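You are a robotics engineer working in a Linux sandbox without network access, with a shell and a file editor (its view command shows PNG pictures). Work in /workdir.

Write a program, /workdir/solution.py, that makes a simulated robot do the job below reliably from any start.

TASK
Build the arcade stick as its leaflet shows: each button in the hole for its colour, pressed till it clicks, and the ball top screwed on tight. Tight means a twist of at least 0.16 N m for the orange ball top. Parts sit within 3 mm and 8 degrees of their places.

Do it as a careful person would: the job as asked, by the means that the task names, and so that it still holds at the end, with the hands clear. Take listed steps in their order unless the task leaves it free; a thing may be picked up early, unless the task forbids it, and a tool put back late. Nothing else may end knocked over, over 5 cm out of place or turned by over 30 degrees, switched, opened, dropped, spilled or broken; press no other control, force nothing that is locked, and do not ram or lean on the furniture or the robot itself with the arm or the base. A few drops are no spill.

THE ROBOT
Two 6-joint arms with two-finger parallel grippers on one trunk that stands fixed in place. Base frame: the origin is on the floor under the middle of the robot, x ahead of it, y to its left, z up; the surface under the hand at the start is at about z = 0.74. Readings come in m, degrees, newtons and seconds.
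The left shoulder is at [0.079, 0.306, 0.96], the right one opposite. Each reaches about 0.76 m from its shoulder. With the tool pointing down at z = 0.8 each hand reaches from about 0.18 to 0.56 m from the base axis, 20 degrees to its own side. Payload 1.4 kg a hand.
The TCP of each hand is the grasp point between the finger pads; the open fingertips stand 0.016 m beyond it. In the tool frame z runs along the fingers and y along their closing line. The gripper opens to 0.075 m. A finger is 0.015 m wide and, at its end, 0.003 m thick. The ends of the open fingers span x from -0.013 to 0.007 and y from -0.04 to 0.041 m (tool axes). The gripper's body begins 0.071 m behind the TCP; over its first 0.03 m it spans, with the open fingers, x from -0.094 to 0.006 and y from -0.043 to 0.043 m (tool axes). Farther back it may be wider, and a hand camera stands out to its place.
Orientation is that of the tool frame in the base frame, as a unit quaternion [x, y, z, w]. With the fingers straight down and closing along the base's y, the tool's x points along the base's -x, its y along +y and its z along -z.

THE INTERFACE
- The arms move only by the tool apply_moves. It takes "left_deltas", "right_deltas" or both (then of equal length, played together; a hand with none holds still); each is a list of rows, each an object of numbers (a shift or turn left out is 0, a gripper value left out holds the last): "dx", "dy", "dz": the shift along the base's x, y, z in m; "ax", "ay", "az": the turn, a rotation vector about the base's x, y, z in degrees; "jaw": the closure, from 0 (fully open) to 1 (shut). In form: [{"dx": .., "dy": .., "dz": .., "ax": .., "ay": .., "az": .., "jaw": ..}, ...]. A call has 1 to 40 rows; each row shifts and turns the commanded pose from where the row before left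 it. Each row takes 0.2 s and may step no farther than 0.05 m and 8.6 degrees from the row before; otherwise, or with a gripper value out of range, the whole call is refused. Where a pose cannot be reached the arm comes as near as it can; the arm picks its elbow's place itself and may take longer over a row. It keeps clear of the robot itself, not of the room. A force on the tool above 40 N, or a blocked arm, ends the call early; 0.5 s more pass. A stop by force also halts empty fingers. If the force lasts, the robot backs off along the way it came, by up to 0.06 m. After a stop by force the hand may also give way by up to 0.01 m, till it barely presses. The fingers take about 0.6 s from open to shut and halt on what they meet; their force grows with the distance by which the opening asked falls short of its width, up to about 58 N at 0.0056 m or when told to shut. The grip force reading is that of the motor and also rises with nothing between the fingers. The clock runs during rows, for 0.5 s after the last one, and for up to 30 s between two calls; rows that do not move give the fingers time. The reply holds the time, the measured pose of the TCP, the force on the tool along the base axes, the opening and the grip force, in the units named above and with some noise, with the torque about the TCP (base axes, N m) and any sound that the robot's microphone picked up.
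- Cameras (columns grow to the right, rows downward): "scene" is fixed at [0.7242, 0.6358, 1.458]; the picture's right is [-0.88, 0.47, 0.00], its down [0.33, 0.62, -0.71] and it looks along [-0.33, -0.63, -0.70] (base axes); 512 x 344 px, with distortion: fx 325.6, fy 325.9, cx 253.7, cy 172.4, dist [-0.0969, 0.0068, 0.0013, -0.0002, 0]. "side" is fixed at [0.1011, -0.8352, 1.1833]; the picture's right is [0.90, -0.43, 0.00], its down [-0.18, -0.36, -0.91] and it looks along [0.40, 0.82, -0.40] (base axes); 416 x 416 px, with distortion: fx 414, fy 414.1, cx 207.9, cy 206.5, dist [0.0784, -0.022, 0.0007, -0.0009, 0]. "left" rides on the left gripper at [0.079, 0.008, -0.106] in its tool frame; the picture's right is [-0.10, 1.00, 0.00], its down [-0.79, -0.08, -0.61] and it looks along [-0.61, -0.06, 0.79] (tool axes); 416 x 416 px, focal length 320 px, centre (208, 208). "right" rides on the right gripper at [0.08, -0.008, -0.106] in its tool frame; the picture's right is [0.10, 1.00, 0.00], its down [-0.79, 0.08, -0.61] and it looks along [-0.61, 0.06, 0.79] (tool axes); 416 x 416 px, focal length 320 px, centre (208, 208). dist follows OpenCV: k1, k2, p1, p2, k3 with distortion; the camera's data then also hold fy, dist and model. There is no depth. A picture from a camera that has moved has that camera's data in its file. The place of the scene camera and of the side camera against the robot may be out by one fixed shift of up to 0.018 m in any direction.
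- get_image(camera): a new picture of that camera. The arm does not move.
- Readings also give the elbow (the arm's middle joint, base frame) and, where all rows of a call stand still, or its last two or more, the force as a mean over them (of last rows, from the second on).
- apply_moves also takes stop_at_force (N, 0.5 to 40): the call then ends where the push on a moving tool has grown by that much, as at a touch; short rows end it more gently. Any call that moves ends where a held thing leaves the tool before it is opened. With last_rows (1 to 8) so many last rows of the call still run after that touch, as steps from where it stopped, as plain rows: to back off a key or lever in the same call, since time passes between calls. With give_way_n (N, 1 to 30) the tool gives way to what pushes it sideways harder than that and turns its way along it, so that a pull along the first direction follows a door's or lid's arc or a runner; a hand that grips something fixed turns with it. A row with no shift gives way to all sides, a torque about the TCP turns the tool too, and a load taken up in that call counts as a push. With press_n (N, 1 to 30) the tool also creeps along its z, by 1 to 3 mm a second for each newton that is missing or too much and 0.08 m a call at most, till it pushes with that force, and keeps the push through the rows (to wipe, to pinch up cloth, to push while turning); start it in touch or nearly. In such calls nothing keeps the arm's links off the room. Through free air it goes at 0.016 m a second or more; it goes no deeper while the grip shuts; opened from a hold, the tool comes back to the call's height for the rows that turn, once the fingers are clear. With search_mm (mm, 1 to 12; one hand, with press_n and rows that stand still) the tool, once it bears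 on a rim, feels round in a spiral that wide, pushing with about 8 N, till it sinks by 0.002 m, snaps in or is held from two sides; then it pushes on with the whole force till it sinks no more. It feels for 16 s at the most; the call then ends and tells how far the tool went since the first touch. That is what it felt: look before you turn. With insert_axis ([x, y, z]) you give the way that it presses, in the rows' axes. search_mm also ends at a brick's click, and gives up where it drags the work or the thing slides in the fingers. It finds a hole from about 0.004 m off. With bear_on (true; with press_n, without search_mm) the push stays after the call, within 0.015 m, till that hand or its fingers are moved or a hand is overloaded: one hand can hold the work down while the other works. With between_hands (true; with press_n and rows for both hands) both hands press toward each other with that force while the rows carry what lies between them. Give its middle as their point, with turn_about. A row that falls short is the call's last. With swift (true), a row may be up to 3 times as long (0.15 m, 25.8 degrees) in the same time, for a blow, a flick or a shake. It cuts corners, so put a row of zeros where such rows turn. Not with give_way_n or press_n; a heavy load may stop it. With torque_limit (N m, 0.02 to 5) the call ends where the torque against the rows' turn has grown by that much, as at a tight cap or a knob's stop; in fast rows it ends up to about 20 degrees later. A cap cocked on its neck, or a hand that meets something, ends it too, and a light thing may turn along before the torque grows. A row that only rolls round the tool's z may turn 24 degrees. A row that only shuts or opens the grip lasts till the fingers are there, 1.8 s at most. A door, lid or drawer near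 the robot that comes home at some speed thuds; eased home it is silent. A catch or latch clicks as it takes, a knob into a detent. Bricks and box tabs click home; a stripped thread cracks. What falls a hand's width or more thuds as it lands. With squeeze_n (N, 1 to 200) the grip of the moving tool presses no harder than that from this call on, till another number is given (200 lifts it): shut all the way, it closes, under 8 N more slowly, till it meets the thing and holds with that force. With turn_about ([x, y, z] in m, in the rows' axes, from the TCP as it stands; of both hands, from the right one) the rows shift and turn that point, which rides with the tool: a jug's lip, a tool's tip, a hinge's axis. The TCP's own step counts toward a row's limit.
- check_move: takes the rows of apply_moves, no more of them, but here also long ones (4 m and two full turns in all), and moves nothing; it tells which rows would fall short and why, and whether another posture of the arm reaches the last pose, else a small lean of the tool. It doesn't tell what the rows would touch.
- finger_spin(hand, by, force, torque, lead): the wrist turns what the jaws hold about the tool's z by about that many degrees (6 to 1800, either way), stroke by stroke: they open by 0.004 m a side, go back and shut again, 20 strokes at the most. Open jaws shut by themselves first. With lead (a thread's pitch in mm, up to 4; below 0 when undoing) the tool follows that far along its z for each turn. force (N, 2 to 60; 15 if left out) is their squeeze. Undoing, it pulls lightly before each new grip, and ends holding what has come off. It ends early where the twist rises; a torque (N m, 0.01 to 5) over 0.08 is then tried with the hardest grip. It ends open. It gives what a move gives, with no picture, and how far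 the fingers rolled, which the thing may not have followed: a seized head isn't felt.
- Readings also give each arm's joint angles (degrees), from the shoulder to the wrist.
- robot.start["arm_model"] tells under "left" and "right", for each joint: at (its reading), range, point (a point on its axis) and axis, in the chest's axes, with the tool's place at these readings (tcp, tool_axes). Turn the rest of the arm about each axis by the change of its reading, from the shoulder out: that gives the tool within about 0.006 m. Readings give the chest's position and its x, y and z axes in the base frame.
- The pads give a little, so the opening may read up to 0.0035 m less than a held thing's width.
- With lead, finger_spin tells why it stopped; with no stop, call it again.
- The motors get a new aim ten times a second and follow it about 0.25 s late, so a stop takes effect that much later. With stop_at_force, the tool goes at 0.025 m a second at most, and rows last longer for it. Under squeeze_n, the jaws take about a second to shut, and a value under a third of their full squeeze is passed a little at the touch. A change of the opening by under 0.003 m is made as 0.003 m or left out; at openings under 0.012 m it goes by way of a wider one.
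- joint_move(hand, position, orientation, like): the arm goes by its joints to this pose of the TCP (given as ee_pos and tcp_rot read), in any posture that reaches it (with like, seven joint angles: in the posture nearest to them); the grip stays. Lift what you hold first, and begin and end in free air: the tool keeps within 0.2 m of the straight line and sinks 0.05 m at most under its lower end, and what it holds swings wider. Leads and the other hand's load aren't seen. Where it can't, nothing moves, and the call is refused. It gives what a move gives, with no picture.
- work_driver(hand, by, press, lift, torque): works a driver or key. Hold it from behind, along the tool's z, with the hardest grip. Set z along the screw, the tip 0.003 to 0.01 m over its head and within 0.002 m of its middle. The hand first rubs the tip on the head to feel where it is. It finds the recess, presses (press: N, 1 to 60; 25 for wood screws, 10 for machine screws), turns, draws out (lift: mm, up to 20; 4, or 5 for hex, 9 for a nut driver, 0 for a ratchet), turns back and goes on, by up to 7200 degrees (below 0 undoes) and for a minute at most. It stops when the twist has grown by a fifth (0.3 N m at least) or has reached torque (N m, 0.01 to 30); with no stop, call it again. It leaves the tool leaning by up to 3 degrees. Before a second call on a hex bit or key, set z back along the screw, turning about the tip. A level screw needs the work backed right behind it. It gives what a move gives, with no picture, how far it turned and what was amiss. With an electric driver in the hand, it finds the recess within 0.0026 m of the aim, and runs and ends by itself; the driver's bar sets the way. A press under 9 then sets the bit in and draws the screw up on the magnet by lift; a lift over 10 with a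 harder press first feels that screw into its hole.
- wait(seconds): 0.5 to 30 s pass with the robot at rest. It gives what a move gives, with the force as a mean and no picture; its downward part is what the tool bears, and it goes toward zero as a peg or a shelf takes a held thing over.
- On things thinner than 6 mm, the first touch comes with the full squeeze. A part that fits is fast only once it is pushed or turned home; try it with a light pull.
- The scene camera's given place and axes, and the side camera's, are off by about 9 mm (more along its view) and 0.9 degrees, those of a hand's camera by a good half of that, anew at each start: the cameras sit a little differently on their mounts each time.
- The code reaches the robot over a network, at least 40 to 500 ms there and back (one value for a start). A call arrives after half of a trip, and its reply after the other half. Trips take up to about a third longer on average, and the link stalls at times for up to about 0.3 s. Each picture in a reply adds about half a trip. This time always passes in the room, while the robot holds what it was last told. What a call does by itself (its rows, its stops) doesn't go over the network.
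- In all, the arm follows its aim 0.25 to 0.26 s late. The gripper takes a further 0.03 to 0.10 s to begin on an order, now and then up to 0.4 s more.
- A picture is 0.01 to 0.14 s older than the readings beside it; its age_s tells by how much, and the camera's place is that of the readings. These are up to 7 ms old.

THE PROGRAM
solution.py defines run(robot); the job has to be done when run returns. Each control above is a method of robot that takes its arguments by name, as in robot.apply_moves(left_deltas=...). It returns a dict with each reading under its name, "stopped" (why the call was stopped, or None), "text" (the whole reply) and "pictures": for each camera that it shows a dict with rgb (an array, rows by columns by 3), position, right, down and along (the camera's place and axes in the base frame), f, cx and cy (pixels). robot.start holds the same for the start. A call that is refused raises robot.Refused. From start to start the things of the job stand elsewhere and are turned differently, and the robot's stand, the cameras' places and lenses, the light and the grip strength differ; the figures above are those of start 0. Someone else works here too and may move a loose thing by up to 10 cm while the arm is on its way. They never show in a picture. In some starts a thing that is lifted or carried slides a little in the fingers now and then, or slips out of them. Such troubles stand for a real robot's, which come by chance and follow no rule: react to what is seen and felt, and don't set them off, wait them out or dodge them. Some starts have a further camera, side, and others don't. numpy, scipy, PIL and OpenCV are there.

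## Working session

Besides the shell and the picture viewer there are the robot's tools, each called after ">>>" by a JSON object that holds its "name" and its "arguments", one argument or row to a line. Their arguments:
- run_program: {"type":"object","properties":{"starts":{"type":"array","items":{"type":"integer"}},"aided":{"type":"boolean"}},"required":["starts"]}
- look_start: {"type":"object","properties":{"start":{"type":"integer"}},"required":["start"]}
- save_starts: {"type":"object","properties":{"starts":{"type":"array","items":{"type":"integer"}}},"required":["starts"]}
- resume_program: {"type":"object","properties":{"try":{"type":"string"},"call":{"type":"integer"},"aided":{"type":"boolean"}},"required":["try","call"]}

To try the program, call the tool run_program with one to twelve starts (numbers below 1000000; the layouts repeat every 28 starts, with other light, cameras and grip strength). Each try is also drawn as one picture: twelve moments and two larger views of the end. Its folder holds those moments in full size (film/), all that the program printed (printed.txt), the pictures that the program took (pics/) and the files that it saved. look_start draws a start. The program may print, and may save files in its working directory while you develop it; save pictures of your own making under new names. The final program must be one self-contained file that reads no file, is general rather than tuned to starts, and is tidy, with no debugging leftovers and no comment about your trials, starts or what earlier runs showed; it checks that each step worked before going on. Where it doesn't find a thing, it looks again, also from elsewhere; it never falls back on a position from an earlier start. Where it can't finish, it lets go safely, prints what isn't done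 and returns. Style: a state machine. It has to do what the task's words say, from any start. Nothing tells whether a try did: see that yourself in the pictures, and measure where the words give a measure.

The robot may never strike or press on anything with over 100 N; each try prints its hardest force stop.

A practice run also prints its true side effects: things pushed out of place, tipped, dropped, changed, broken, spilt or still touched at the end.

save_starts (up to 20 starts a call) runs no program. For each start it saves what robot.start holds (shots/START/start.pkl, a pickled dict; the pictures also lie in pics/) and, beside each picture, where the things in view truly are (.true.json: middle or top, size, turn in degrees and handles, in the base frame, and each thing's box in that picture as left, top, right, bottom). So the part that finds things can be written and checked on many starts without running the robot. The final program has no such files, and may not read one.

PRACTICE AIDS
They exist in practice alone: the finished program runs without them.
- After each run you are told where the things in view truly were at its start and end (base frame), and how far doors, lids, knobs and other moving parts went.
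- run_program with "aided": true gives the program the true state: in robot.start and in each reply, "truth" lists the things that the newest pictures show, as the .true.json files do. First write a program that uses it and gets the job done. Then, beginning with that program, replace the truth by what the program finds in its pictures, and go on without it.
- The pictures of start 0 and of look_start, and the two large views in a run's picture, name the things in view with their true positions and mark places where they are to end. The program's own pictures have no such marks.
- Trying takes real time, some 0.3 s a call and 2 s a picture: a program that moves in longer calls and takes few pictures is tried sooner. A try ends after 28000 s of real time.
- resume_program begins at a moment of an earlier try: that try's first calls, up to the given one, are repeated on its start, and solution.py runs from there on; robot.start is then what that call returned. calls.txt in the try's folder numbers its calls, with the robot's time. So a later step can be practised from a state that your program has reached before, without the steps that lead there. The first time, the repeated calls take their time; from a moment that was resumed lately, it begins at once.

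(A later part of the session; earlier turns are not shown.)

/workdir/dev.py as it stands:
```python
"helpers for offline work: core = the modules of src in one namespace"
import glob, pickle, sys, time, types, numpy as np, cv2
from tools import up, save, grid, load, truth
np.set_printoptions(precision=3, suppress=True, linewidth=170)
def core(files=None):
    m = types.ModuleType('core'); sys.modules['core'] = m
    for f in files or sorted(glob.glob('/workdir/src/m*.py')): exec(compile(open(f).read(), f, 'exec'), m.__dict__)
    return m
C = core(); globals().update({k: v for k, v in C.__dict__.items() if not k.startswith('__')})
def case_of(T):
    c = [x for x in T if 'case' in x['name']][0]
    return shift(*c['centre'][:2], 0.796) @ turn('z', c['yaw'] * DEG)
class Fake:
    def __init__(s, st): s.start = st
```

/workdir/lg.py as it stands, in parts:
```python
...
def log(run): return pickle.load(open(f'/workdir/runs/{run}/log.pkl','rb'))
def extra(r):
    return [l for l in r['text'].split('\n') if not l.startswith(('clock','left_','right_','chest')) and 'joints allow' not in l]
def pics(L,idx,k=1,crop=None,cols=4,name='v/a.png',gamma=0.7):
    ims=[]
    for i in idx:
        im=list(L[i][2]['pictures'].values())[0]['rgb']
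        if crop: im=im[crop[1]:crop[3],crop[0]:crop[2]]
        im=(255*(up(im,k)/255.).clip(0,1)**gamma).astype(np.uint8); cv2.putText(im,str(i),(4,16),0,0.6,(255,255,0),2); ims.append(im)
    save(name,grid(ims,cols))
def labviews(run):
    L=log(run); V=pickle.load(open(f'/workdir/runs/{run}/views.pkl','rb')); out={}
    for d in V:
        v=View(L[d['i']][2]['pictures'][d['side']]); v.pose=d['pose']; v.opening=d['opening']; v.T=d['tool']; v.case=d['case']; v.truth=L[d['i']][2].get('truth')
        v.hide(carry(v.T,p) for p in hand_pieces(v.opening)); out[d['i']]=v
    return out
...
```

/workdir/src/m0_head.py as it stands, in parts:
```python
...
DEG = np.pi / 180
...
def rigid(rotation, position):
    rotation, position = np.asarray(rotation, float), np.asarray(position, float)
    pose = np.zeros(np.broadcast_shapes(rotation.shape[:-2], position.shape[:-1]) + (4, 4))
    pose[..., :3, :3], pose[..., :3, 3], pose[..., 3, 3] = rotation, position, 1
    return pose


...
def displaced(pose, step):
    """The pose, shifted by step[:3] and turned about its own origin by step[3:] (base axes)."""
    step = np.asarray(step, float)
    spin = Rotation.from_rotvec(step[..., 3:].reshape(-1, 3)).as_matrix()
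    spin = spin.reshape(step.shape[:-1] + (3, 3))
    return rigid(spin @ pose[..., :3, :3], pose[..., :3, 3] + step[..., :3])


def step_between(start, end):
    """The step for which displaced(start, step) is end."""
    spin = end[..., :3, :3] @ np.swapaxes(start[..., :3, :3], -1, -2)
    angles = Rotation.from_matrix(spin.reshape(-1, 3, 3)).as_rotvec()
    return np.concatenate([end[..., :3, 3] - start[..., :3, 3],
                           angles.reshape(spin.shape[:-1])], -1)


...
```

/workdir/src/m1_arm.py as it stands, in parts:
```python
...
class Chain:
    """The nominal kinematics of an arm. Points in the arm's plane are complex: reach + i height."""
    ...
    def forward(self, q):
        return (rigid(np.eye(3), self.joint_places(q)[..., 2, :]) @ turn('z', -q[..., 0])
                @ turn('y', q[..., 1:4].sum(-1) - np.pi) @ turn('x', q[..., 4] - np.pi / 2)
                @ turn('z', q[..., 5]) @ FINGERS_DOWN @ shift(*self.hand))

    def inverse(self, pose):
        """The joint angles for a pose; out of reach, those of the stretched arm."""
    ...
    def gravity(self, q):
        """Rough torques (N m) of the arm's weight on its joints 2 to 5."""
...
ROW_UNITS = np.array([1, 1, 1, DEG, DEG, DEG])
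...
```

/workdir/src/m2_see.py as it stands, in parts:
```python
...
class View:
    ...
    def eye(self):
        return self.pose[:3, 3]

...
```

```bash
cd /workdir && cat runs/013_start0/printed.txt | cut -c1-330; ls runs/013_start0 runs/013_start0/film
```

```text
cal left [1.4 1.3 1.2 1.4 1.1 1.9 1.2 1.2 1.4] [-0.1  0.1 -0.1  1.6 -0.7 -4. ]
plan 40.0 [-0.36  6.86  5.9 ] [-0.58 22.55 13.87]
  pre [-0.5  0.3  0.7] 0.65
29 cover t67 p [654.4  75.  804.2] F [0.0, 0.5, 0.0] Tz 0.03 w 13.1 58.5 | taken
  inhand [-2.8  0.2 -2.5] 0.35
aim [-0.5 -0.9 58.9] 1.4934044943022737 258
     truth [ 1.7 -2.  76. ] tilt 3 yaw -120.0
aim [ 1.  -1.8 42.4] 2.2945050430614367
     truth [ 3.7 -3.  58. ] tilt 4 yaw -120.0
36 on t77 p [528.8  -9.6 858. ] F [-0.5, -0.6, -0.2] Tz -0.02 w 13.1 57.6 | stopped in row 3 (left hand): the force on the tool changed by as much as was asked
aim [ 1.7 -2.3 43.1] 2.982308519091096
     truth [ 4.7 -4.  59. ] tilt 4 yaw -120.0
38 search t98 p [534.5 -15.4 813.1] F [6.8, -4.4, 0.1] Tz -0.06 w 13.1 58.3 | the left tool went since the first touch: [0.0005, -0.0011, -0.0005]
     truth [ 11.7 -10.   17. ] tilt 14 yaw -120.0
     truth [ 16.7 -14.   15. ] tilt 0 yaw -120.0
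plan 25.0 [-0.23 20.06 -6.85] [-0.58  4.56 20.  ]
  pre [4.5 0.3 5.2] 0.81
53 washer t112 p [551.3 209.4 777.6] F [2.3, 0.6, 0.1] Tz 0.01 w 38.2 58.2 | taken
  inhand [ 7.  -0.3  6.4] 0.17
62 [0. 0.] A[-28.4  22.8  26.5] B[-20.6  14.8  40.7] 11 C[-26.4  20.2  31. ] 3 False 0.30
     truth [-17.3  15.   40. ] tilt 8 yaw -96.0
    then [-30.6  21.2  25.3] 9
     truth [-17.3  13.   36. ] tilt 8 yaw -97.0
72 [0. 0.] A[-0.2  3.  48. ] B[ 2.2  0.2 38.3] 7 C[-0.   0.4 32.1] 8 True 0.02
     truth [ 9.7 -7.  46. ] tilt 6 yaw -98.0
73 search t155 p [529.9 -10.  846.3] F [0.6, -0.2, 4.1] Tz 0.02 w 38.2 57.6 | the left tool went since the first touch: [-0.0001, -0.0003, 0.0002]
    then [ 1.6 -0.4 31.8] 10
     truth [10.7 -8.  46. ] tilt 10 yaw -98.0
82 [0. 0.] A[-3.2  3.  39.4] B[ 3.2 -0.2 41.6] 6 C[ 3.2  0.5 39.3] 3 True 0.11
     truth [11.7 -9.  52. ] tilt 5 yaw -97.0
    then [ 0.2  2.8 31.6] 5
     truth [ 8.7 -7.  44. ] tilt 5 yaw -97.0
92 [0. 0.] A[ 1.2  3.4 46.2] B[ 1.1  1.7 39.3] 6 C[-0.2  0.5 31.5] 7 True 0.08
     truth [  8.7 -10.   46. ] tilt 6 yaw -100.0
93 search t188 p [529.3 -12.  846.5] F [0.1, -0.4, 4.1] Tz 0.03 w 37.8 55.9 | the left tool went since the first touch: [-0.0007, 0.0003, 0.0001]
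    then [ 1.4 -0.3 30.9] 5
     truth [  9.7 -11.   46. ] tilt 10 yaw -101.0
102 [0. 0.] A[-0.1  5.1 41.2] B[ 3.   2.2 40.5] 9 C[ 2.  -0.2 39. ] 12 True 0.11
     truth [ 10.7 -11.   52. ] tilt 5 yaw -100.0
    then [-0.9  1.1 30.9] 12
     truth [  8.7 -10.   44. ] tilt 5 yaw -100.0
112 [0. 0.] A[ 0.9  3.4 45.5] B[ 2.3  2.5 39.3] 12 C[-0.6  0.9 33.9] 15 True 0.06
     truth [  8.7 -10.   48. ] tilt 6 yaw -100.0
113 search t221 p [528.3 -13.4 846.7] F [1.9, -1.2, 2.6] Tz -0.04 w 37.8 55.8 | the left tool went since the first touch: [0.0, -0.0001, 0.0002]
    then [ 1.3 -1.  32. ] 14
     truth [  9.7 -11.   46. ] tilt 10 yaw -100.0
122 [0. 0.] A[ 0.3  4.6 43.9] B[ 3.3  2.6 40. ] 17 C[-0.7  0.7 31.5] 9 True 0.09
     truth [  7.7 -11.   45. ] tilt 5 yaw -100.0
    then [ 0.9 -0.6 31.4] 9
     truth [  8.7 -13.   45. ] tilt 5 yaw -100.0
132 [0. 0.] A[ 1.2  4.4 46.7] B[ 2.7  3.5 40. ] 8 C[ 0.2 -0.7 31.3] 14 True 0.04
     truth [  8.7 -13.   45. ] tilt 6 yaw -100.0
133 search t255 p [526.4 -14.  846.6] F [1.3, -1.4, 3.3] Tz 0.04 w 37.8 55.7 | the left tool went since the first touch: [-0.0019, 0.001, -0.0001]
    then [ 0.6 -0.9 32.4] 16
     truth [  7.7 -12.   46. ] tilt 10 yaw -101.0
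142 [-1.   1.7] A[ 0.9  5.1 45.8] B[ 1.4  5.1 34.1] 21 C[ 1.9  2.5 33.3] 30 True 0.22
     truth [  8.7 -10.   45. ] tilt 5 yaw -100.0
    then [-0.  -1.5 33.5] 32
     truth [  6.7 -14.   45. ] tilt 5 yaw -100.0
152 [-2.  -0.1] A[ 2.6  3.6 49. ] B[-0.7  3.3 33.4] 33 C[-1.1  0.7 33.6] 29 True 0.22
     truth [  5.7 -11.   45. ] tilt 5 yaw -100.0
153 search t289 p [524.  -13.6 845.4] F [-1.0, 1.1, 2.6] Tz -0.01 w 37.8 55.9 | the left tool went since the first touch: [-0.0016, 0.001, -0.0002]
    then [-0.8  0.2 33.7] 26
     truth [  5.7 -11.   45. ] tilt 10 yaw -101.0
162 [-1.  -1.8] A[ 3.1  5.2 47.5] B[ 0.4  1.5 33.7] 32 C[-0.1  0.3 33.6] 31 True 0.35
     truth [  6.7 -12.   44. ] tilt 5 yaw -100.0
    then [ 1.1 -2.2 33.9] 31
     truth [  7.7 -14.   45. ] tilt 5 yaw -100.0
172 [ 1.1 -1.7] A[ 3.9  4.  49.3] B[ 3.3  1.4 39.9] 31 C[ 0.5 -1.5 33.8] 31 True 0.27
     truth [  7.7 -14.   45. ] tilt 6 yaw -100.0
173 search t323 p [528.3 -15.2 846.3] F [-0.7, -0.1, 3.5] Tz 0.0 w 37.8 56.2 | the left tool went since the first touch: [-0.0004, 0.0003, 0.0002]
    then [ 2.5 -3.  34.7] 26
     truth [  8.7 -15.   46. ] tilt 9 yaw -101.0
182 [2.  0.1] A[ 3.1  8.1 40.9] B[ 5.   0.5 45.4] 31 C[ 4.3 -0.1 42.2] 31 True 0.30
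     truth [ 11.7 -13.   54. ] tilt 5 yaw -100.0
    then [ 0.3  2.2 33.4] 32
     truth [  7.7 -10.   44. ] tilt 4 yaw -100.0
192 [0.9 1.8] A[ 3.5  5.9 46.4] B[ 2.3  5.2 36.8] 32 C[ 1.9 -0.  33.6] 31 True 0.20
     truth [  8.7 -13.   45. ] tilt 5 yaw -101.0
193 search t355 p [527.8 -13.8 846.1] F [-0.8, 0.1, 3.2] Tz -0.03 w 37.8 55.2 | the left tool went since the first touch: [-0.0007, 0.0003, 0.0001]
    then [ 2.4 -0.4 33.8] 29
     truth [  8.7 -13.   46. ] tilt 9 yaw -102.0
     truth [-13.3 -58.    1. ] tilt 180 yaw 22.0
plan 35.0 [-0.25  6.25  4.67] [-0.58 17.34 20.  ]
  pre [-2.4 -0.3 -0.2] 0.63
216 ball t378 p [658.9 144.8 800.6] F [0.3, -0.1, -1.1] Tz 0.0 w 32.2 57.8 | taken
  inhand [-3.9  0.2 -2. ] 0.75
223 [0. 0.] A[ 1.4 -1.7 57.3] C[ 0.3 -0.3 35.7] True 0.68
     truth [-0.3 -0.  53. ] tilt 0 yaw -20.0
223  t387 p [526.4  -8.  848.2] F [1.3, -0.7, -0.8] Tz 0.03 w 32.2 57.7 | taken
228 [0. 0.] A[-3.3  2.5 37. ] C[-6.   3.8 37.1] True 0.69
     truth [-11.3   5.   53. ] tilt 0 yaw -20.0
228  t391 p [515.9  -1.4 849.3] F [2.5, -1.9, -0.4] Tz -0.01 w 32.2 57.9 | taken
233 [0. 0.] A[-1.1  0.6 35.9] C[-1.   0.5 35.8] False 0.72
     truth [-11.3   5.   53. ] tilt 0 yaw -19.0
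233  t395 p [516.8  -2.3 850.6] F [-0.1, 0.4, -4.1] Tz 0.01 w 32.2 57.7 | taken
238 [ 0.8 -0.6] A[-1.3  0.6 35.9] C[-5.   3.3 36.9] True 0.76
     truth [-11.3   5.   53. ] tilt 0 yaw -19.0
238  t399 p [515.9  -1.7 848.9] F [0.2, -1.6, -1.2] Tz 0.02 w 32.2 57.3 | taken
243 [0.4 1.5] A[-2.4  1.6 36.5] C[-7.1  4.  37. ] True 0.75
     truth [-11.3   5.   53. ] tilt 0 yaw -19.0
243  t403 p [516.1  -1.7 849. ] F [-0.2, -1.3, -0.8] Tz -0.06 w 32.2 56.9 | taken
248 [-2.  -0.2] A[-3.8  2.8 37.1] C[-9.   4.7 37.3] True 0.76
     truth [-12.3   5.   53. ] tilt 0 yaw -19.0
248  t407 p [514.1  -2.2 849. ] F [0.6, 0.2, 0.2] Tz -0.04 w 32.2 57.5 | taken
253 [ 1.  -2.3] A[-5.5  4.  37.6] C[-8.9  4.4 37.2] True 0.76
     truth [-12.3   5.   53. ] tilt 0 yaw -19.0
253  t411 p [514.2  -1.8 849.3] F [0.5, -0.2, 0.1] Tz -0.05 w 32.2 57.7 | taken
258 [2.2 2. ] A[13.4 -9.  70.3] C[ 4.3 -0.4 40.4] False 0.65
     truth [-0.3  1.  56. ] tilt 10 yaw -18.0
258  t418 p [526.5  -5.3 851.2] F [0.1, 0.3, 0.8] Tz -0.01 w 32.2 57.7 | taken
263 [-3.1  1.7] A[ 6.4 -2.4 51.7] C[ 2.2 -3.5 38.3] False 0.64
     truth [-0.3 -1.  54. ] tilt 7 yaw -18.0
263  t423 p [525.4  -9.4 849.4] F [1.3, -0.7, 1.1] Tz 0.02 w 32.2 57.6 | taken
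268 [-0.7 -3.9] A[ 7.  -3.7 54.1] C[ 3.7 -5.7 36.5] False 0.65
     truth [-0.3 -4.  52. ] tilt 7 yaw -18.0
268  t430 p [525.4 -12.1 847.3] F [0.0, -0.3, 0.5] Tz 0.02 w 32.2 57.8 | taken
runs/013_start0:
calls.txt
film
film.png
log.pkl
pics
printed.txt
solution.py
views.pkl

runs/013_start0/film:
00_0s.png
01_29s.png
02_50s.png
03_63s.png
04_98s.png
05_116s.png
06_155s.png
07_198s.png
08_255s.png
09_323s.png
10_384s.png
11_431s.png
```

View /workdir/start0/pics/000_scene.png

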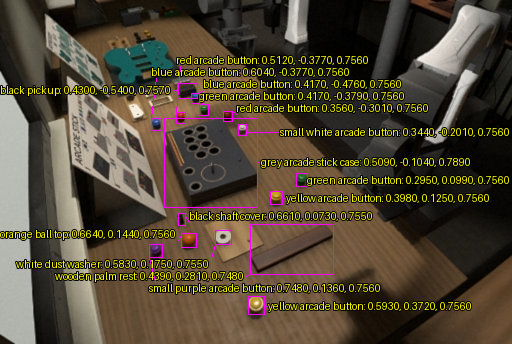

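```bash
cd /workdir && cat > t5.py <<'E'
from lg import *
L=log('013_start0'); last=None
for i,(n,k,r) in enumerate(L):
    for t in r.get('truth') or []:
        if 'case' in t['name']:
            s=(t['centre'],t['yaw'],t.get('tilt'),t['size'])
            if s!=last: print(i,s); last=s
print([t for t in L[0][2]['truth'] if 'case' in t['name']])
for i in range(216,270):
    n,k,r=L[i]
    if n!='get_image': print(i,n,len(k.get('left_deltas',[])),{a:b for a,b in k.items() if 'deltas' not in a},r['left_ee_pos'],r['left_wrist_force'],[e[:120] for e in extra(r)])
pics(L,[27,30,33,35,37,39,42,48,52,54,221,223],cols=4)
E
python3 t5.py
```

```text
0 ([0.509, -0.104, 0.789], -93.0, 0, [0.3, 0.2, 0.098])
224 ([0.503, -0.1, 0.789], -90.0, 0, [0.3, 0.2, 0.098])
244 ([0.502, -0.1, 0.789], -90.0, 0, [0.3, 0.2, 0.098])
[{'name': 'grey arcade stick case', 'centre': [0.509, -0.104, 0.789], 'size': [0.3, 0.2, 0.098], 'yaw': -93.0, 'tilt': 0, 'foot_top_z': [0.74, 0.838]}]
217 apply_moves 3 {} [0.6238, 0.1503, 0.879] [-2.2, 0.5, -1.1] []
218 apply_moves 10 {} [0.5229, -0.0107, 0.8839] [2.6, -2.9, 0.1] []
219 apply_moves 1 {} [0.5204, -0.0116, 0.8796] [1.0, -0.8, -0.5] []
220 apply_moves 5 {} [0.5243, -0.0139, 0.8759] [-0.6, 0.6, 0.7] []
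222 apply_moves 12 {'stop_at_force': 4} [0.5235, -0.0127, 0.8547] [1.3, -0.7, -0.8] ['stopped in row 11 (left hand): the force on the tool changed by as much as was asked; the commanded pose now lies on the']
224 apply_moves 1 {} [0.5136, -0.0061, 0.8557] [-1.5, 1.7, -6.6] []
225 apply_moves 6 {} [0.5138, -0.0074, 0.857] [-0.2, -0.3, -8.3] []
227 apply_moves 4 {'stop_at_force': 4} [0.5132, -0.0061, 0.8552] [2.5, -1.9, -0.4] ['stopped in row 3 (left hand): the force on the tool changed by as much as was asked; the commanded pose now lies on the ']
229 apply_moves 1 {} [0.5136, -0.0063, 0.8561] [-1.3, -0.2, -9.3] []
230 apply_moves 6 {} [0.5136, -0.0074, 0.857] [0.4, 1.0, -7.1] []
232 apply_moves 4 {'stop_at_force': 4} [0.5141, -0.007, 0.8566] [-0.1, 0.4, -4.1] []
234 apply_moves 1 {} [0.5137, -0.0065, 0.8567] [1.6, -2.0, -7.6] []
235 apply_moves 5 {} [0.5136, -0.0075, 0.8569] [-1.1, 0.9, -5.7] []
237 apply_moves 4 {'stop_at_force': 4} [0.5132, -0.0064, 0.8548] [0.2, -1.6, -1.2] ['stopped in row 3 (left hand): the force on the tool changed by as much as was asked; the commanded pose now lies on the ']
239 apply_moves 1 {} [0.5136, -0.0062, 0.8563] [-0.8, -0.5, -8.2] []
240 apply_moves 5 {} [0.5138, -0.0069, 0.8568] [0.6, -1.1, -8.9] []
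242 apply_moves 4 {'stop_at_force': 4} [0.5134, -0.0064, 0.8549] [-0.2, -1.3, -0.8] ['stopped in row 3 (left hand): the force on the tool changed by as much as was asked; the commanded pose now lies on the ']
244 apply_moves 1 {} [0.5121, -0.0066, 0.8572] [3.8, -3.0, -9.3] []
245 apply_moves 5 {} [0.5131, -0.0062, 0.8577] [2.1, -2.3, -5.2] []
247 apply_moves 4 {'stop_at_force': 4} [0.5114, -0.007, 0.8549] [0.6, 0.2, 0.2] ['stopped in row 3 (left hand): the force on the tool changed by as much as was asked; the commanded pose now lies on the ']
249 apply_moves 1 {} [0.5125, -0.0057, 0.8562] [-1.8, 0.0, -6.9] []
250 apply_moves 5 {} [0.5122, -0.0067, 0.857] [-1.8, 0.3, -5.9] []
252 apply_moves 4 {'stop_at_force': 4} [0.5115, -0.0066, 0.8552] [0.5, -0.2, 0.1] ['stopped in row 3 (left hand): the force on the tool changed by as much as was asked; the commanded pose now lies on the ']
254 apply_moves 1 {} [0.5131, -0.0064, 0.8598] [-1.1, 1.6, -0.9] []
255 apply_moves 4 {} [0.5321, -0.0181, 0.8882] [-0.4, 0.5, 0.0] []
257 apply_moves 17 {'stop_at_force': 4} [0.5235, -0.0098, 0.858] [0.1, 0.3, 0.8] []
259 apply_moves 1 {} [0.524, -0.0124, 0.8859] [1.3, -0.5, 0.2] []
260 apply_moves 7 {} [0.5226, -0.0127, 0.8698] [0.7, -1.0, 0.3] []
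262 apply_moves 10 {'stop_at_force': 4} [0.5225, -0.0141, 0.8561] [1.3, -0.7, 1.1] []
264 apply_moves 2 {} [0.523, -0.0129, 0.8842] [2.5, -1.8, -1.5] []
265 apply_moves 7 {} [0.5234, -0.0129, 0.8717] [-1.5, -0.2, 0.4] []
267 apply_moves 11 {'stop_at_force': 4} [0.5224, -0.0168, 0.854] [0.0, -0.3, 0.5] []
269 apply_moves 2 {} [0.5221, -0.0123, 0.8798] [-0.9, 0.7, 0.3] []Traceback (most recent call last):
  File "/workdir/t5.py", line 12, in <module>
    pics(L,[27,30,33,35,37,39,42,48,52,54,221,223],cols=4)
    ~~~~^^^^^^^^^^^^^^^^^^^^^^^^^^^^^^^^^^^^^^^^^^^^^^^^^^
  File "/workdir/lg.py", line 8, in pics
    im=list(L[i][2]['pictures'].values())[0]['rgb']
       ~~~~~~~~~~~~~~~~~~~~~~~~~~~~~~~~~~^^^
IndexError: list index out of range
```

View /workdir/runs/013_start0/film.png

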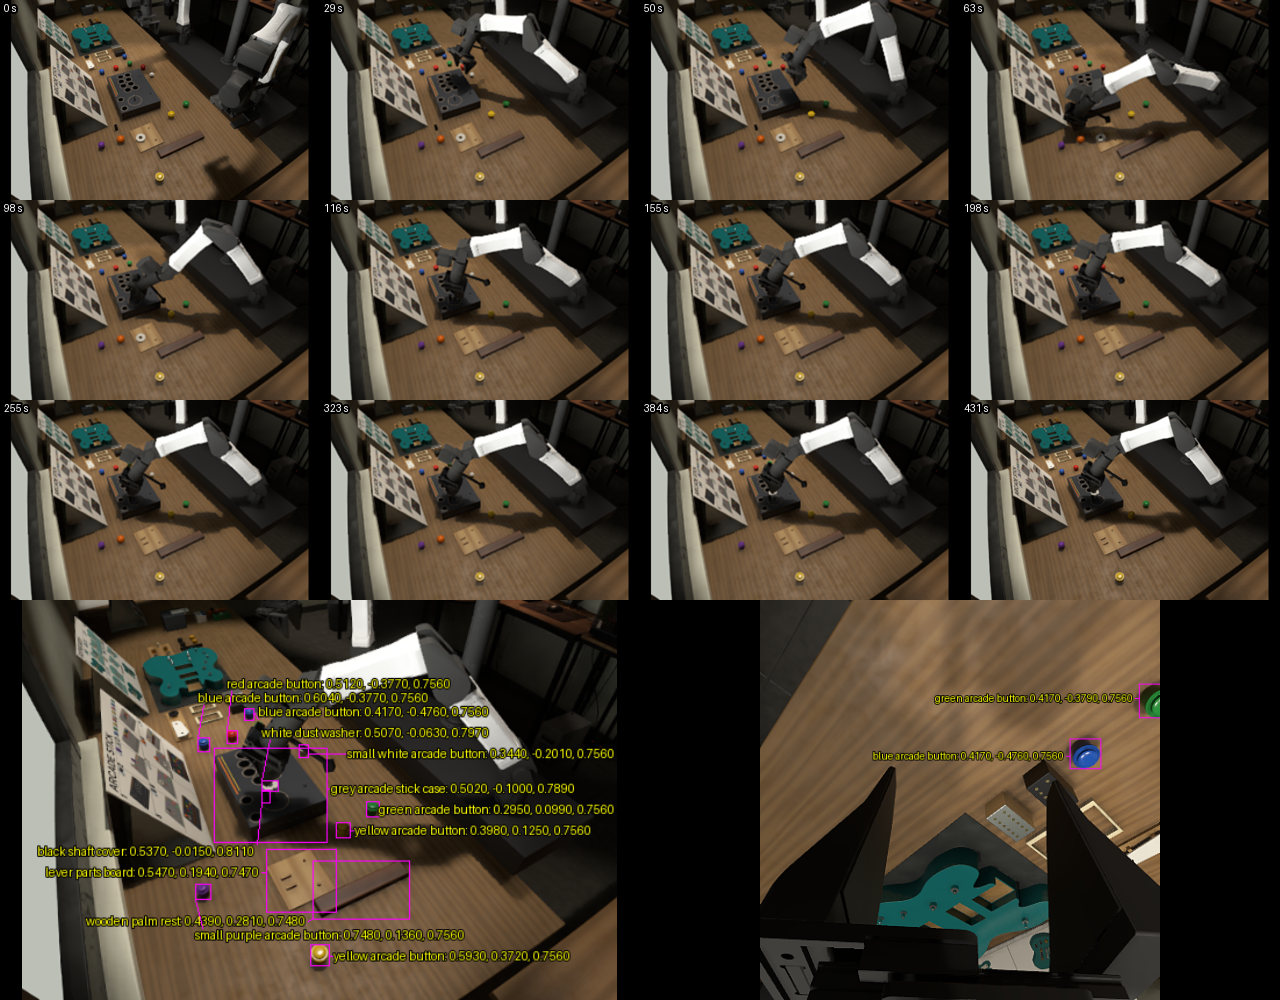

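```bash
cd /workdir && cat > t5.py <<'E'
from lg import *
L=log('013_start0'); V=labviews('013_start0')
print([i for i in V if i<64 or 205<i<230])
for i in list(range(19,56)):
    n,k,r=L[i]
    if n!='get_image':
        d=k['left_deltas']; s=np.array([[x.get(a,0) for a in ('dx','dy','dz')] for x in d]).sum(0)*1e3
        print(i,len(d),s.round(1),d[0].get('jaw'),{a:b for a,b in k.items() if 'deltas' not in a},np.array(r['left_ee_pos'])*1e3,r['left_wrist_force'],r['left_gripper_width'],[e[:40] for e in extra(r)])
pics(L,[i for i in V if 20<i<62][:16],cols=4,crop=(48,48,368,368))
E
python3 t5.py
```

```text
[3, 5, 7, 9, 11, 13, 15, 17, 21, 23, 25, 29, 33, 35, 37, 42, 45, 47, 49, 53, 58, 60, 62, 208, 210, 212, 216, 221, 223, 226, 228]
20 24 [234.6  72.6 -89.9] 0.6 {} [655.4  68.9 823.4] [-3.1, 0.7, 0.9] 0.0302 []
22 16 [  2.1   2.  -37.6] None {} [658.1  70.9 786.9] [-2.3, 1.6, 0.6] 0.0302 []
24 7 [ -0.5   0.3 -16.7] None {} [657.1  70.6 771.3] [-1.0, -0.3, 0.2] 0.0302 []
26 1 [-0.9 -1.7  4.6] None {} [654.7  70.4 767.4] [2.0, -1.4, -0.4] 0.0302 []
27 1 [0. 0. 0.] 1.0 {'squeeze_n': 200} [654.4  70.3 766.5] [1.7, -1.2, 0.3] 0.0131 []
28 3 [-2.1  0.1 45.2] None {} [652.6  70.9 809.9] [0.0, 0.5, 0.0] 0.0131 []
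30 3 [-37.1  14.6  69.5] None {} [616.9  85.2 883.6] [2.4, -0.4, 0.7] 0.0131 []
31 11 [-94.9 -97.1   8.5] None {} [521.6 -11.8 890. ] [1.4, -0.1, 0.3] 0.0131 []
32 6 [  1.1  -0.1 -13.6] None {} [522.8 -12.8 882.5] [1.3, -0.6, 0.5] 0.0131 []
34 10 [  0.2   0.7 -22.9] None {'stop_at_force': 4} [524.9 -13.  864.3] [0.4, 0.1, 0.8] 0.0131 []
36 11 [ -1.4   1.5 -27.3] None {'stop_at_force': 4} [525.7 -13.9 865.3] [-0.5, -0.6, -0.2] 0.0131 ['stopped in row 3 (left hand): the force ']
38 3 [0. 0. 0.] None {'press_n': 3, 'search_mm': 3, 'insert_axis': [0, 0, -1]} [530.  -19.8 821.6] [6.8, -4.4, 0.1] 0.0131 ['the left tool went since the first touch']
39 1 [0. 0. 0.] None {} [530.9 -18.3 821.2] [5.7, -4.7, 1.4] 0.0131 []
40 1 [0. 0. 0.] 0.6 {} [527.6 -14.6 816.7] [0.4, -0.1, 4.4] 0.0302 []
41 4 [-7.2  7.9 62.8] None {} [492.4  12.4 840.8] [-0.3, 0.7, -0.8] 0.0302 []
44 13 [ 56.6 184.8 -67.6] 0.2533333333333333 {} [550.7 195.3 780.8] [-3.1, 0.0, 1.8] 0.0562 []
46 2 [ 29.9 -21.3   1. ] None {} [578.9 177.3 776.1] [-2.8, 0.1, 0.0] 0.0562 []
48 4 [ 1.2 -5.3 -8.7] None {} [581.8 170.8 773.6] [-0.5, 1.3, 0.1] 0.0562 []
50 2 [-28.7  24.4 -35.5] None {} [575.2 178.8 763.9] [-1.5, -1.4, 6.3] 0.0562 []
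51 1 [0. 0. 0.] 1.0 {'squeeze_n': 200} [576.6 184.7 764. ] [-0.1, -1.5, 7.8] 0.0382 []
52 3 [-4.6 14.2 40.3] None {} [550.  207.1 779.1] [2.3, 0.6, 0.1] 0.0382 []
54 2 [-38.2  25.6  53.8] None {} [507.7 231.9 827. ] [-2.8, 0.3, -0.1] 0.0382 []
55 11 [ -11.2 -224.6   22.4] None {} [498.   11.3 848.3] [-1.0, 0.9, 0.0] 0.0382 []
```

View /workdir/v/a.png

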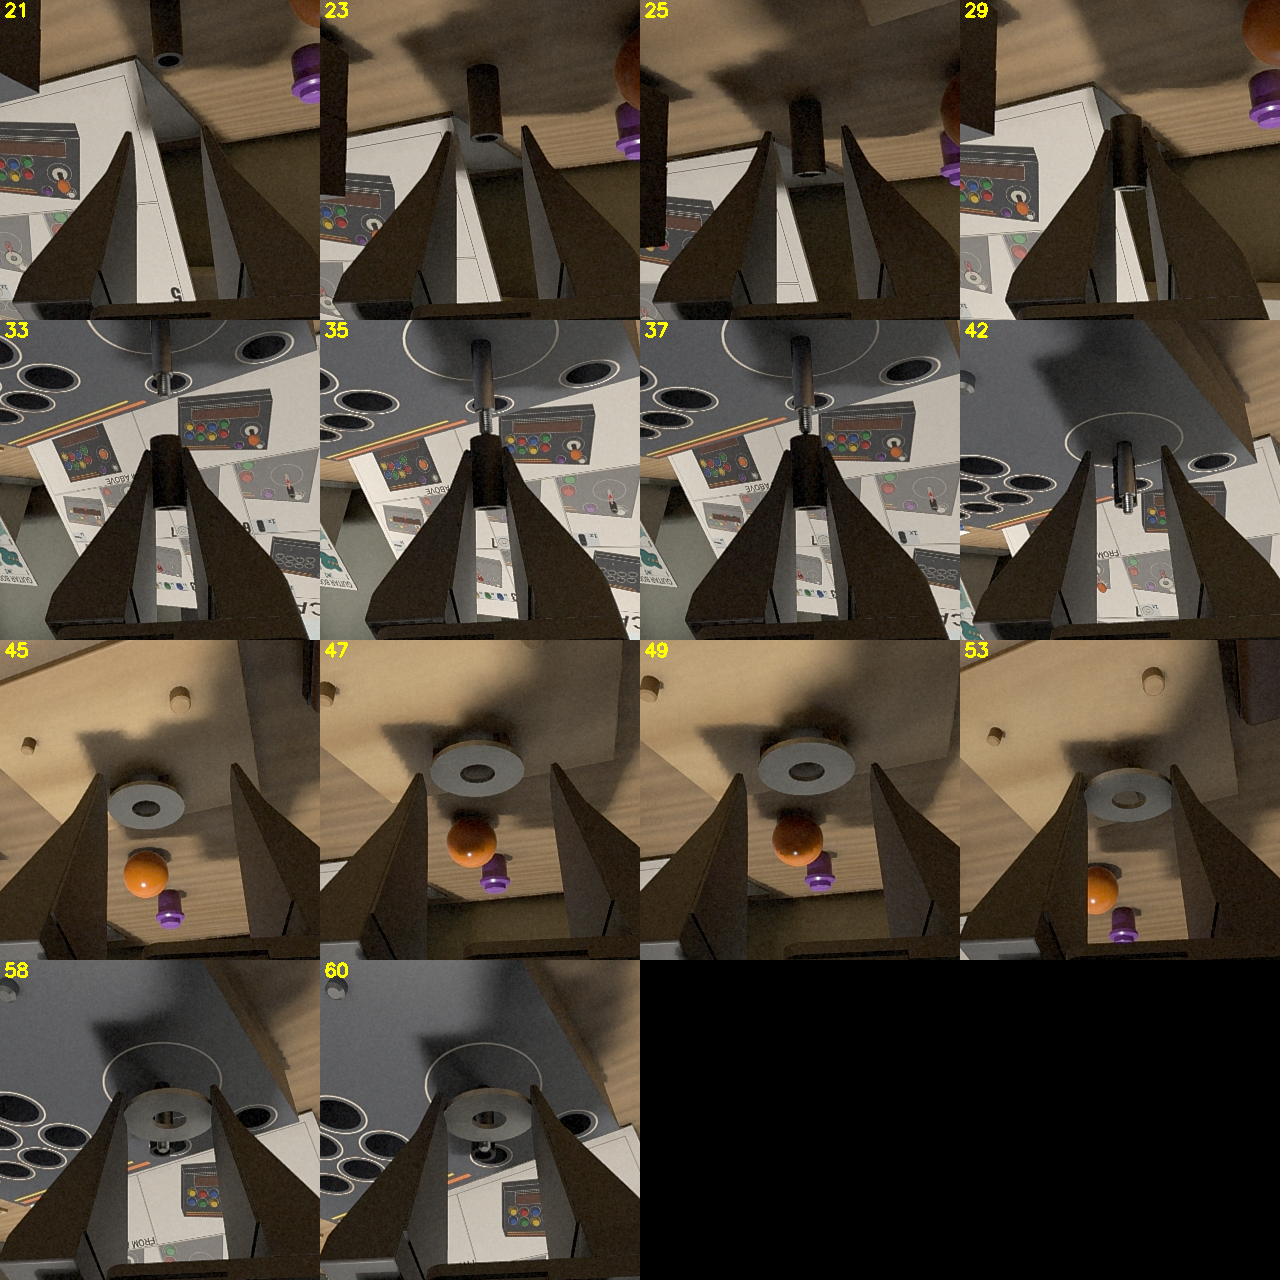

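```bash
cd /workdir && cat > t5.py <<'E'
from lg import *
L=log('013_start0')
for i in (34,36,38,39,40,41,44,73,74,75):
    n,k,r=L[i]
    if n!='get_image':
        d=k['left_deltas']; s=np.array([[x.get(a,0) for a in ('dx','dy','dz','ax','ay','az')] for x in d]).sum(0)*[1e3,1e3,1e3,1,1,1]
        print(i,len(d),s.round(1),np.array(r['left_ee_pos'])*1e3,r['left_tcp_rot'],r['left_joint angles'],r['clock'],[l for l in r['text'].split('\n') if not l.startswith(('clock','left_','right_','chest'))])
print(L[38][2].keys())
E
python3 t5.py; sed -n 36,46p runs/013_start0/calls.txt | cut -c1-300
```

```text
34 10 [  0.2   0.7 -22.9   0.   -0.   -0. ] [524.9 -13.  864.3] [0.233, 0.894, -0.127, 0.361] [33.5, 39.8, 0.0, 86.7, 8.5, 89.6, 4.4] 75.5 ["left joints allow a turn about the tool's z of: [120.0, -110.0]"]
36 11 [ -1.4   1.5 -27.3   0.   -0.   -0. ] [525.7 -13.9 865.3] [0.233, 0.892, -0.129, 0.365] [33.5, 39.7, 0.0, 87.1, 7.7, 89.5, 4.4] 76.9 ["left joints allow a turn about the tool's z of: [120.0, -110.0]", "stopped in row 3 (left hand): the force on the tool changed by as much as was asked; the commanded pose now lies on the row's line, as far along as the tool got"]
38 3 [0. 0. 0. 0. 0. 0.] [530.  -19.8 821.6] [0.22, 0.859, -0.157, 0.436] [33.7, 42.9, 0.0, 99.8, -17.9, 89.6, 5.3] 98.1 ["left joints allow a turn about the tool's z of: [120.0, -110.0]", 'the left tool went since the first touch: [0.0005, -0.0011, -0.0005]']
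39 1 [0. 0. 0. 0. 0. 0.] [530.9 -18.3 821.2] [0.217, 0.859, -0.156, 0.437] [33.5, 43.0, 0.0, 99.8, -18.0, 89.6, 5.3] 98.9 ["left joints allow a turn about the tool's z of: [120.0, -110.0]"]
40 1 [0. 0. 0. 0. 0. 0.] [527.6 -14.6 816.7] [0.219, 0.865, -0.149, 0.426] [33.6, 43.0, 0.0, 99.8, -16.3, 90.1, 5.1] 99.9 ["left joints allow a turn about the tool's z of: [120.0, -110.0]"]
41 4 [-7.2  7.9 62.8  7.   9.4 -0.3] [492.4  12.4 840.8] [0.246, 0.926, -0.093, 0.27] [33.2, 40.4, 0.0, 85.6, 20.8, 89.6, 3.5] 101.2 ["left joints allow a turn about the tool's z of: [120.0, -110.0]"]
44 13 [ 56.6 184.8 -67.6   9.   14.7  20. ] [550.7 195.3 780.8] [0.086, 0.986, -0.017, 0.143] [11.8, 55.7, 0.0, 67.7, 40.1, 90.0, 1.9] 105.2 ["left joints allow a turn about the tool's z of: [120.0, -120.0]"]
73 3 [0. 0. 0. 0. 0. 0.] [527.2 -14.8 852.3] [0.249, 0.928, -0.102, 0.258] [33.1, 50.9, 0.0, 63.8, 33.1, 88.1, 3.6] 154.9 ["left joints allow a turn about the tool's z of: [120.0, -110.0]", 'the left tool went since the first touch: [-0.0001, -0.0003, 0.0002]']
75 4 [ 0.2  0.1 12.   0.   0.  -0. ] [517.4  -8.3 849.3] [0.247, 0.936, -0.094, 0.233] [33.2, 50.9, 0.0, 63.3, 36.6, 88.3, 4.0] 156.5 ["left joints allow a turn about the tool's z of: [120.0, -110.0]"]
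dict_keys(['stopped', 'text', 'clock', 'left_ee_pos', 'left_tcp_rot', 'left_wrist_force', 'left_mean force', 'left_ft_torque', 'left_gripper_width', 'left_grip_force', 'left_joint angles', 'left_elbow', 'right_ee_pos', 'right_tcp_rot', 'right_wrist_force', 'right_mean force', 'right_ft_torque', 'right_gripper_width', 'right_grip_force', 'right_joint angles', 'right_elbow', "left joints allow a turn about the tool's z of", 'the left tool went since the first touch', 'chest position', 'chest axes', 'truth', 'pictures'])
36 76.9 s apply_moves
37 76.9 s get_image
38 98.1 s apply_moves
39 98.9 s apply_moves
40 99.9 s apply_moves
41 101.2 s apply_moves
42 101.3 s get_image
43 101.4 s get_image
44 105.2 s apply_moves
45 105.3 s get_image
46 106.3 s apply_moves
```

```bash
cd /workdir && cat > t6.py <<'E'
from lg import *
import matplotlib
E
python3 -c "import matplotlib" 2>&1 | tail -1
cat > t6.py <<'E'
from lg import *
def jac(ch,q):
    P=ch.forward(q); return (step_between(P,ch.forward(q+1e-5*np.eye(6)))/1e-5).T
def series(run,side,stop=None):
    L=log(run); st=L[0][2]; ch=Chain(st,side)
    rd=lambda r: rigid(Rotation.from_quat(r[side+'_tcp_rot']).as_matrix(), r[side+'_ee_pos'])
    cmd=rd(st); out=[]; qp=ch.inverse(cmd); rp=qp
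    for i,(n,k,r) in enumerate(L[:stop]):
        if n=='joint_move' and k['hand']==side: cmd=rigid(Rotation.from_quat(k['orientation']).as_matrix(),k['position']); qp=ch.inverse(cmd); continue
        if n!='apply_moves' or side+'_deltas' not in k: continue
        if r['stopped'] or 'press_n' in k: break
        Q=[qp]
        for x in k[side+'_deltas']:
            cmd=displaced(cmd,np.array([x.get(a,0) for a in ('dx','dy','dz','ax','ay','az')])*ROW_UNITS); Q.append(ch.inverse(cmd))
        q=ch.inverse(rd(r)); W=np.r_[r[side+'_wrist_force'],r[side+'_ft_torque']]
        out.append(dict(i=i,qc=Q[-1],q=q,last=Q[-1]-Q[-2],moved=q-rp,tau=jac(ch,q).T@W,g=ch.gravity(q),n=len(Q)-1)); qp=Q[-1]; rp=q
    return out
if __name__=='__main__':
  for run,side in [('005_start2','left'),('005_start2','right'),('005_start12','left'),('005_start18','right'),('005_start35','left'),('011_start0','left'),('012_start0','left'),('013_start0','left')]:
    S=series(run,side); e=np.array([s['q']-s['qc'] for s in S])/DEG; m=np.array([s['moved'] for s in S])/DEG; tau=np.array([s['tau'] for s in S]); g=np.array([np.r_[0,s['g'],0] for s in S])
    print(run,side,len(S))
    for j in range(6):
        k=abs(m[:,j])>0.5
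        if k.sum()<5: continue
        A=np.c_[np.ones(k.sum()),np.sign(m[k,j])]; c=np.linalg.lstsq(A,e[k,j],None)[0]; res=e[k,j]-A@c
        kk=np.polyfit(e[:,j]*DEG,tau[:,j],1)
        print('  j%d n%3d off %.2f dir %.2f res %.2f | K %.1f off %.2f res %.2f | g %.1f..%.1f'%(j+1,k.sum(),*c,res.std(),*kk,(tau[:,j]-np.polyval(kk,e[:,j]*DEG)).std(),g[:,j].min(),g[:,j].max()))
E
python3 t6.py
```

```text
ModuleNotFoundError: No module named 'matplotlib'
005_start2 left 46
  j1 n 39 off 0.12 dir -0.05 res 0.15 | K -5.8 off 0.07 res 0.21 | g 0.0..0.0
  j2 n 40 off 0.15 dir -0.16 res 0.48 | K -7.7 off 0.03 res 0.26 | g 3.8..11.3
  j3 n 39 off 0.07 dir -0.10 res 0.73 | K 2.0 off 0.06 res 0.37 | g 4.4..5.3
  j4 n 40 off -0.18 dir -0.11 res 0.42 | K 3.9 off 0.07 res 0.25 | g -0.1..0.8
  j5 n 37 off 0.03 dir -0.22 res 0.17 | K 0.5 off -0.02 res 0.09 | g -0.3..0.3
  j6 n 40 off -0.03 dir -0.13 res 0.22 | K -0.3 off -0.00 res 0.04 | g 0.0..0.0
005_start2 right 46
  j1 n 39 off 0.20 dir -0.11 res 0.15 | K 7.7 off -0.04 res 0.21 | g 0.0..0.0
  j2 n 39 off -0.06 dir -0.44 res 0.62 | K -16.0 off 0.12 res 0.27 | g 3.9..11.6
  j3 n 39 off 0.29 dir -0.43 res 1.02 | K 14.1 off 0.03 res 0.39 | g 4.4..5.4
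  j4 n 38 off -0.45 dir -0.32 res 0.59 | K -19.7 off -0.10 res 0.30 | g -0.0..0.9
  j5 n 35 off 0.16 dir -0.07 res 0.20 | K -1.2 off 0.01 res 0.08 | g -0.4..0.3
  j6 n 40 off 0.35 dir -0.17 res 0.20 | K 3.2 off -0.01 res 0.05 | g 0.0..0.0
005_start12 left 46
  j1 n 39 off -0.14 dir -0.08 res 0.18 | K 12.5 off 0.06 res 0.18 | g 0.0..0.0
  j2 n 39 off 0.06 dir -0.26 res 0.37 | K 3.6 off 0.01 res 0.28 | g 3.8..10.8
  j3 n 40 off 0.14 dir -0.26 res 0.64 | K 7.7 off -0.02 res 0.37 | g 4.4..5.2
  j4 n 40 off -0.11 dir -0.28 res 0.34 | K -10.6 off -0.01 res 0.25 | g -0.2..0.8
  j5 n 35 off -0.04 dir -0.25 res 0.14 | K -5.7 off -0.01 res 0.07 | g -0.3..0.3
  j6 n 40 off -0.14 dir -0.12 res 0.24 | K -1.7 off -0.00 res 0.04 | g 0.0..0.0
005_start18 right 46
  j1 n 38 off 0.32 dir -0.08 res 0.19 | K -13.6 off 0.12 res 0.17 | g 0.0..0.0
  j2 n 39 off -0.01 dir -0.26 res 0.49 | K -0.6 off 0.01 res 0.21 | g 3.9..11.3
  j3 n 39 off 0.44 dir -0.11 res 0.78 | K 7.1 off -0.01 res 0.27 | g 4.4..5.4
  j4 n 40 off -0.50 dir -0.10 res 0.50 | K -6.0 off -0.04 res 0.20 | g -0.0..0.8
  j5 n 36 off 0.09 dir -0.06 res 0.18 | K 1.5 off -0.02 res 0.07 | g -0.4..0.4
  j6 n 39 off 0.20 dir -0.14 res 0.22 | K 1.1 off -0.00 res 0.03 | g 0.0..0.0
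005_start35 left 46
  j1 n 40 off -0.04 dir -0.11 res 0.16 | K -0.8 off -0.00 res 0.25 | g 0.0..0.0
  j2 n 40 off 0.39 dir -0.12 res 0.48 | K 2.2 off 0.07 res 0.28 | g 3.8..11.9
  j3 n 40 off -0.54 dir 0.12 res 0.85 | K 5.7 off 0.15 res 0.37 | g 4.4..5.3
  j4 n 40 off 0.15 dir -0.03 res 0.52 | K -11.5 off 0.11 res 0.29 | g -0.1..0.8
  j5 n 38 off -0.02 dir -0.19 res 0.20 | K 3.0 off 0.00 res 0.10 | g -0.3..0.3
  j6 n 40 off -0.10 dir -0.16 res 0.22 | K 0.4 off 0.00 res 0.05 | g 0.0..0.0
011_start0 left 123
  j1 n 13 off 0.01 dir -0.11 res 0.04 | K -3.7 off -0.02 res 0.29 | g 0.0..0.0
  j2 n 69 off 0.02 dir -0.35 res 0.19 | K 14.0 off -0.01 res 0.28 | g 10.4..11.0
  j3 n102 off 0.10 dir -0.22 res 0.18 | K 16.8 off -0.03 res 0.35 | g 5.1..5.3
  j4 n100 off -0.04 dir -0.20 res 0.15 | K -6.1 off -0.00 res 0.26 | g 0.7..0.7
  j6 n 10 off -0.08 dir -0.16 res 0.08 | K 3.7 off -0.00 res 0.03 | g 0.0..0.0
012_start0 left 98
  j1 n  7 off 0.03 dir -0.09 res 0.10 | K 13.5 off 0.02 res 0.22 | g 0.0..0.0
  j2 n 11 off -0.12 dir -0.15 res 0.24 | K 6.5 off 0.06 res 0.32 | g 10.3..11.3
  j3 n 58 off 0.21 dir -0.18 res 0.35 | K 6.2 off 0.03 res 0.38 | g 5.2..5.4
  j4 n 59 off -0.15 dir -0.17 res 0.30 | K 0.8 off 0.03 res 0.28 | g 0.7..0.7
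  j6 n  7 off -0.02 dir -0.20 res 0.18 | K 0.9 off 0.00 res 0.03 | g 0.0..0.0
013_start0 left 18
  j1 n 10 off 0.12 dir -0.10 res 0.07 | K 37.8 off -0.10 res 0.27 | g 0.0..0.0
  j2 n 15 off -0.09 dir -0.27 res 0.29 | K -0.9 off -0.09 res 0.30 | g 8.1..12.6
  j3 n 17 off 0.26 dir -0.06 res 0.55 | K -18.3 off 0.10 res 0.50 | g 4.8..5.7
  j4 n 16 off -0.22 dir -0.36 res 0.33 | K 20.6 off 0.13 res 0.40 | g 0.1..1.1
  j5 n  9 off 0.07 dir -0.10 res 0.07 | K 0.9 off 0.01 res 0.08 | g -0.3..0.4
  j6 n  9 off 0.06 dir -0.18 res 0.05 | K 5.4 off -0.01 res 0.05 | g 0.0..0.0
```

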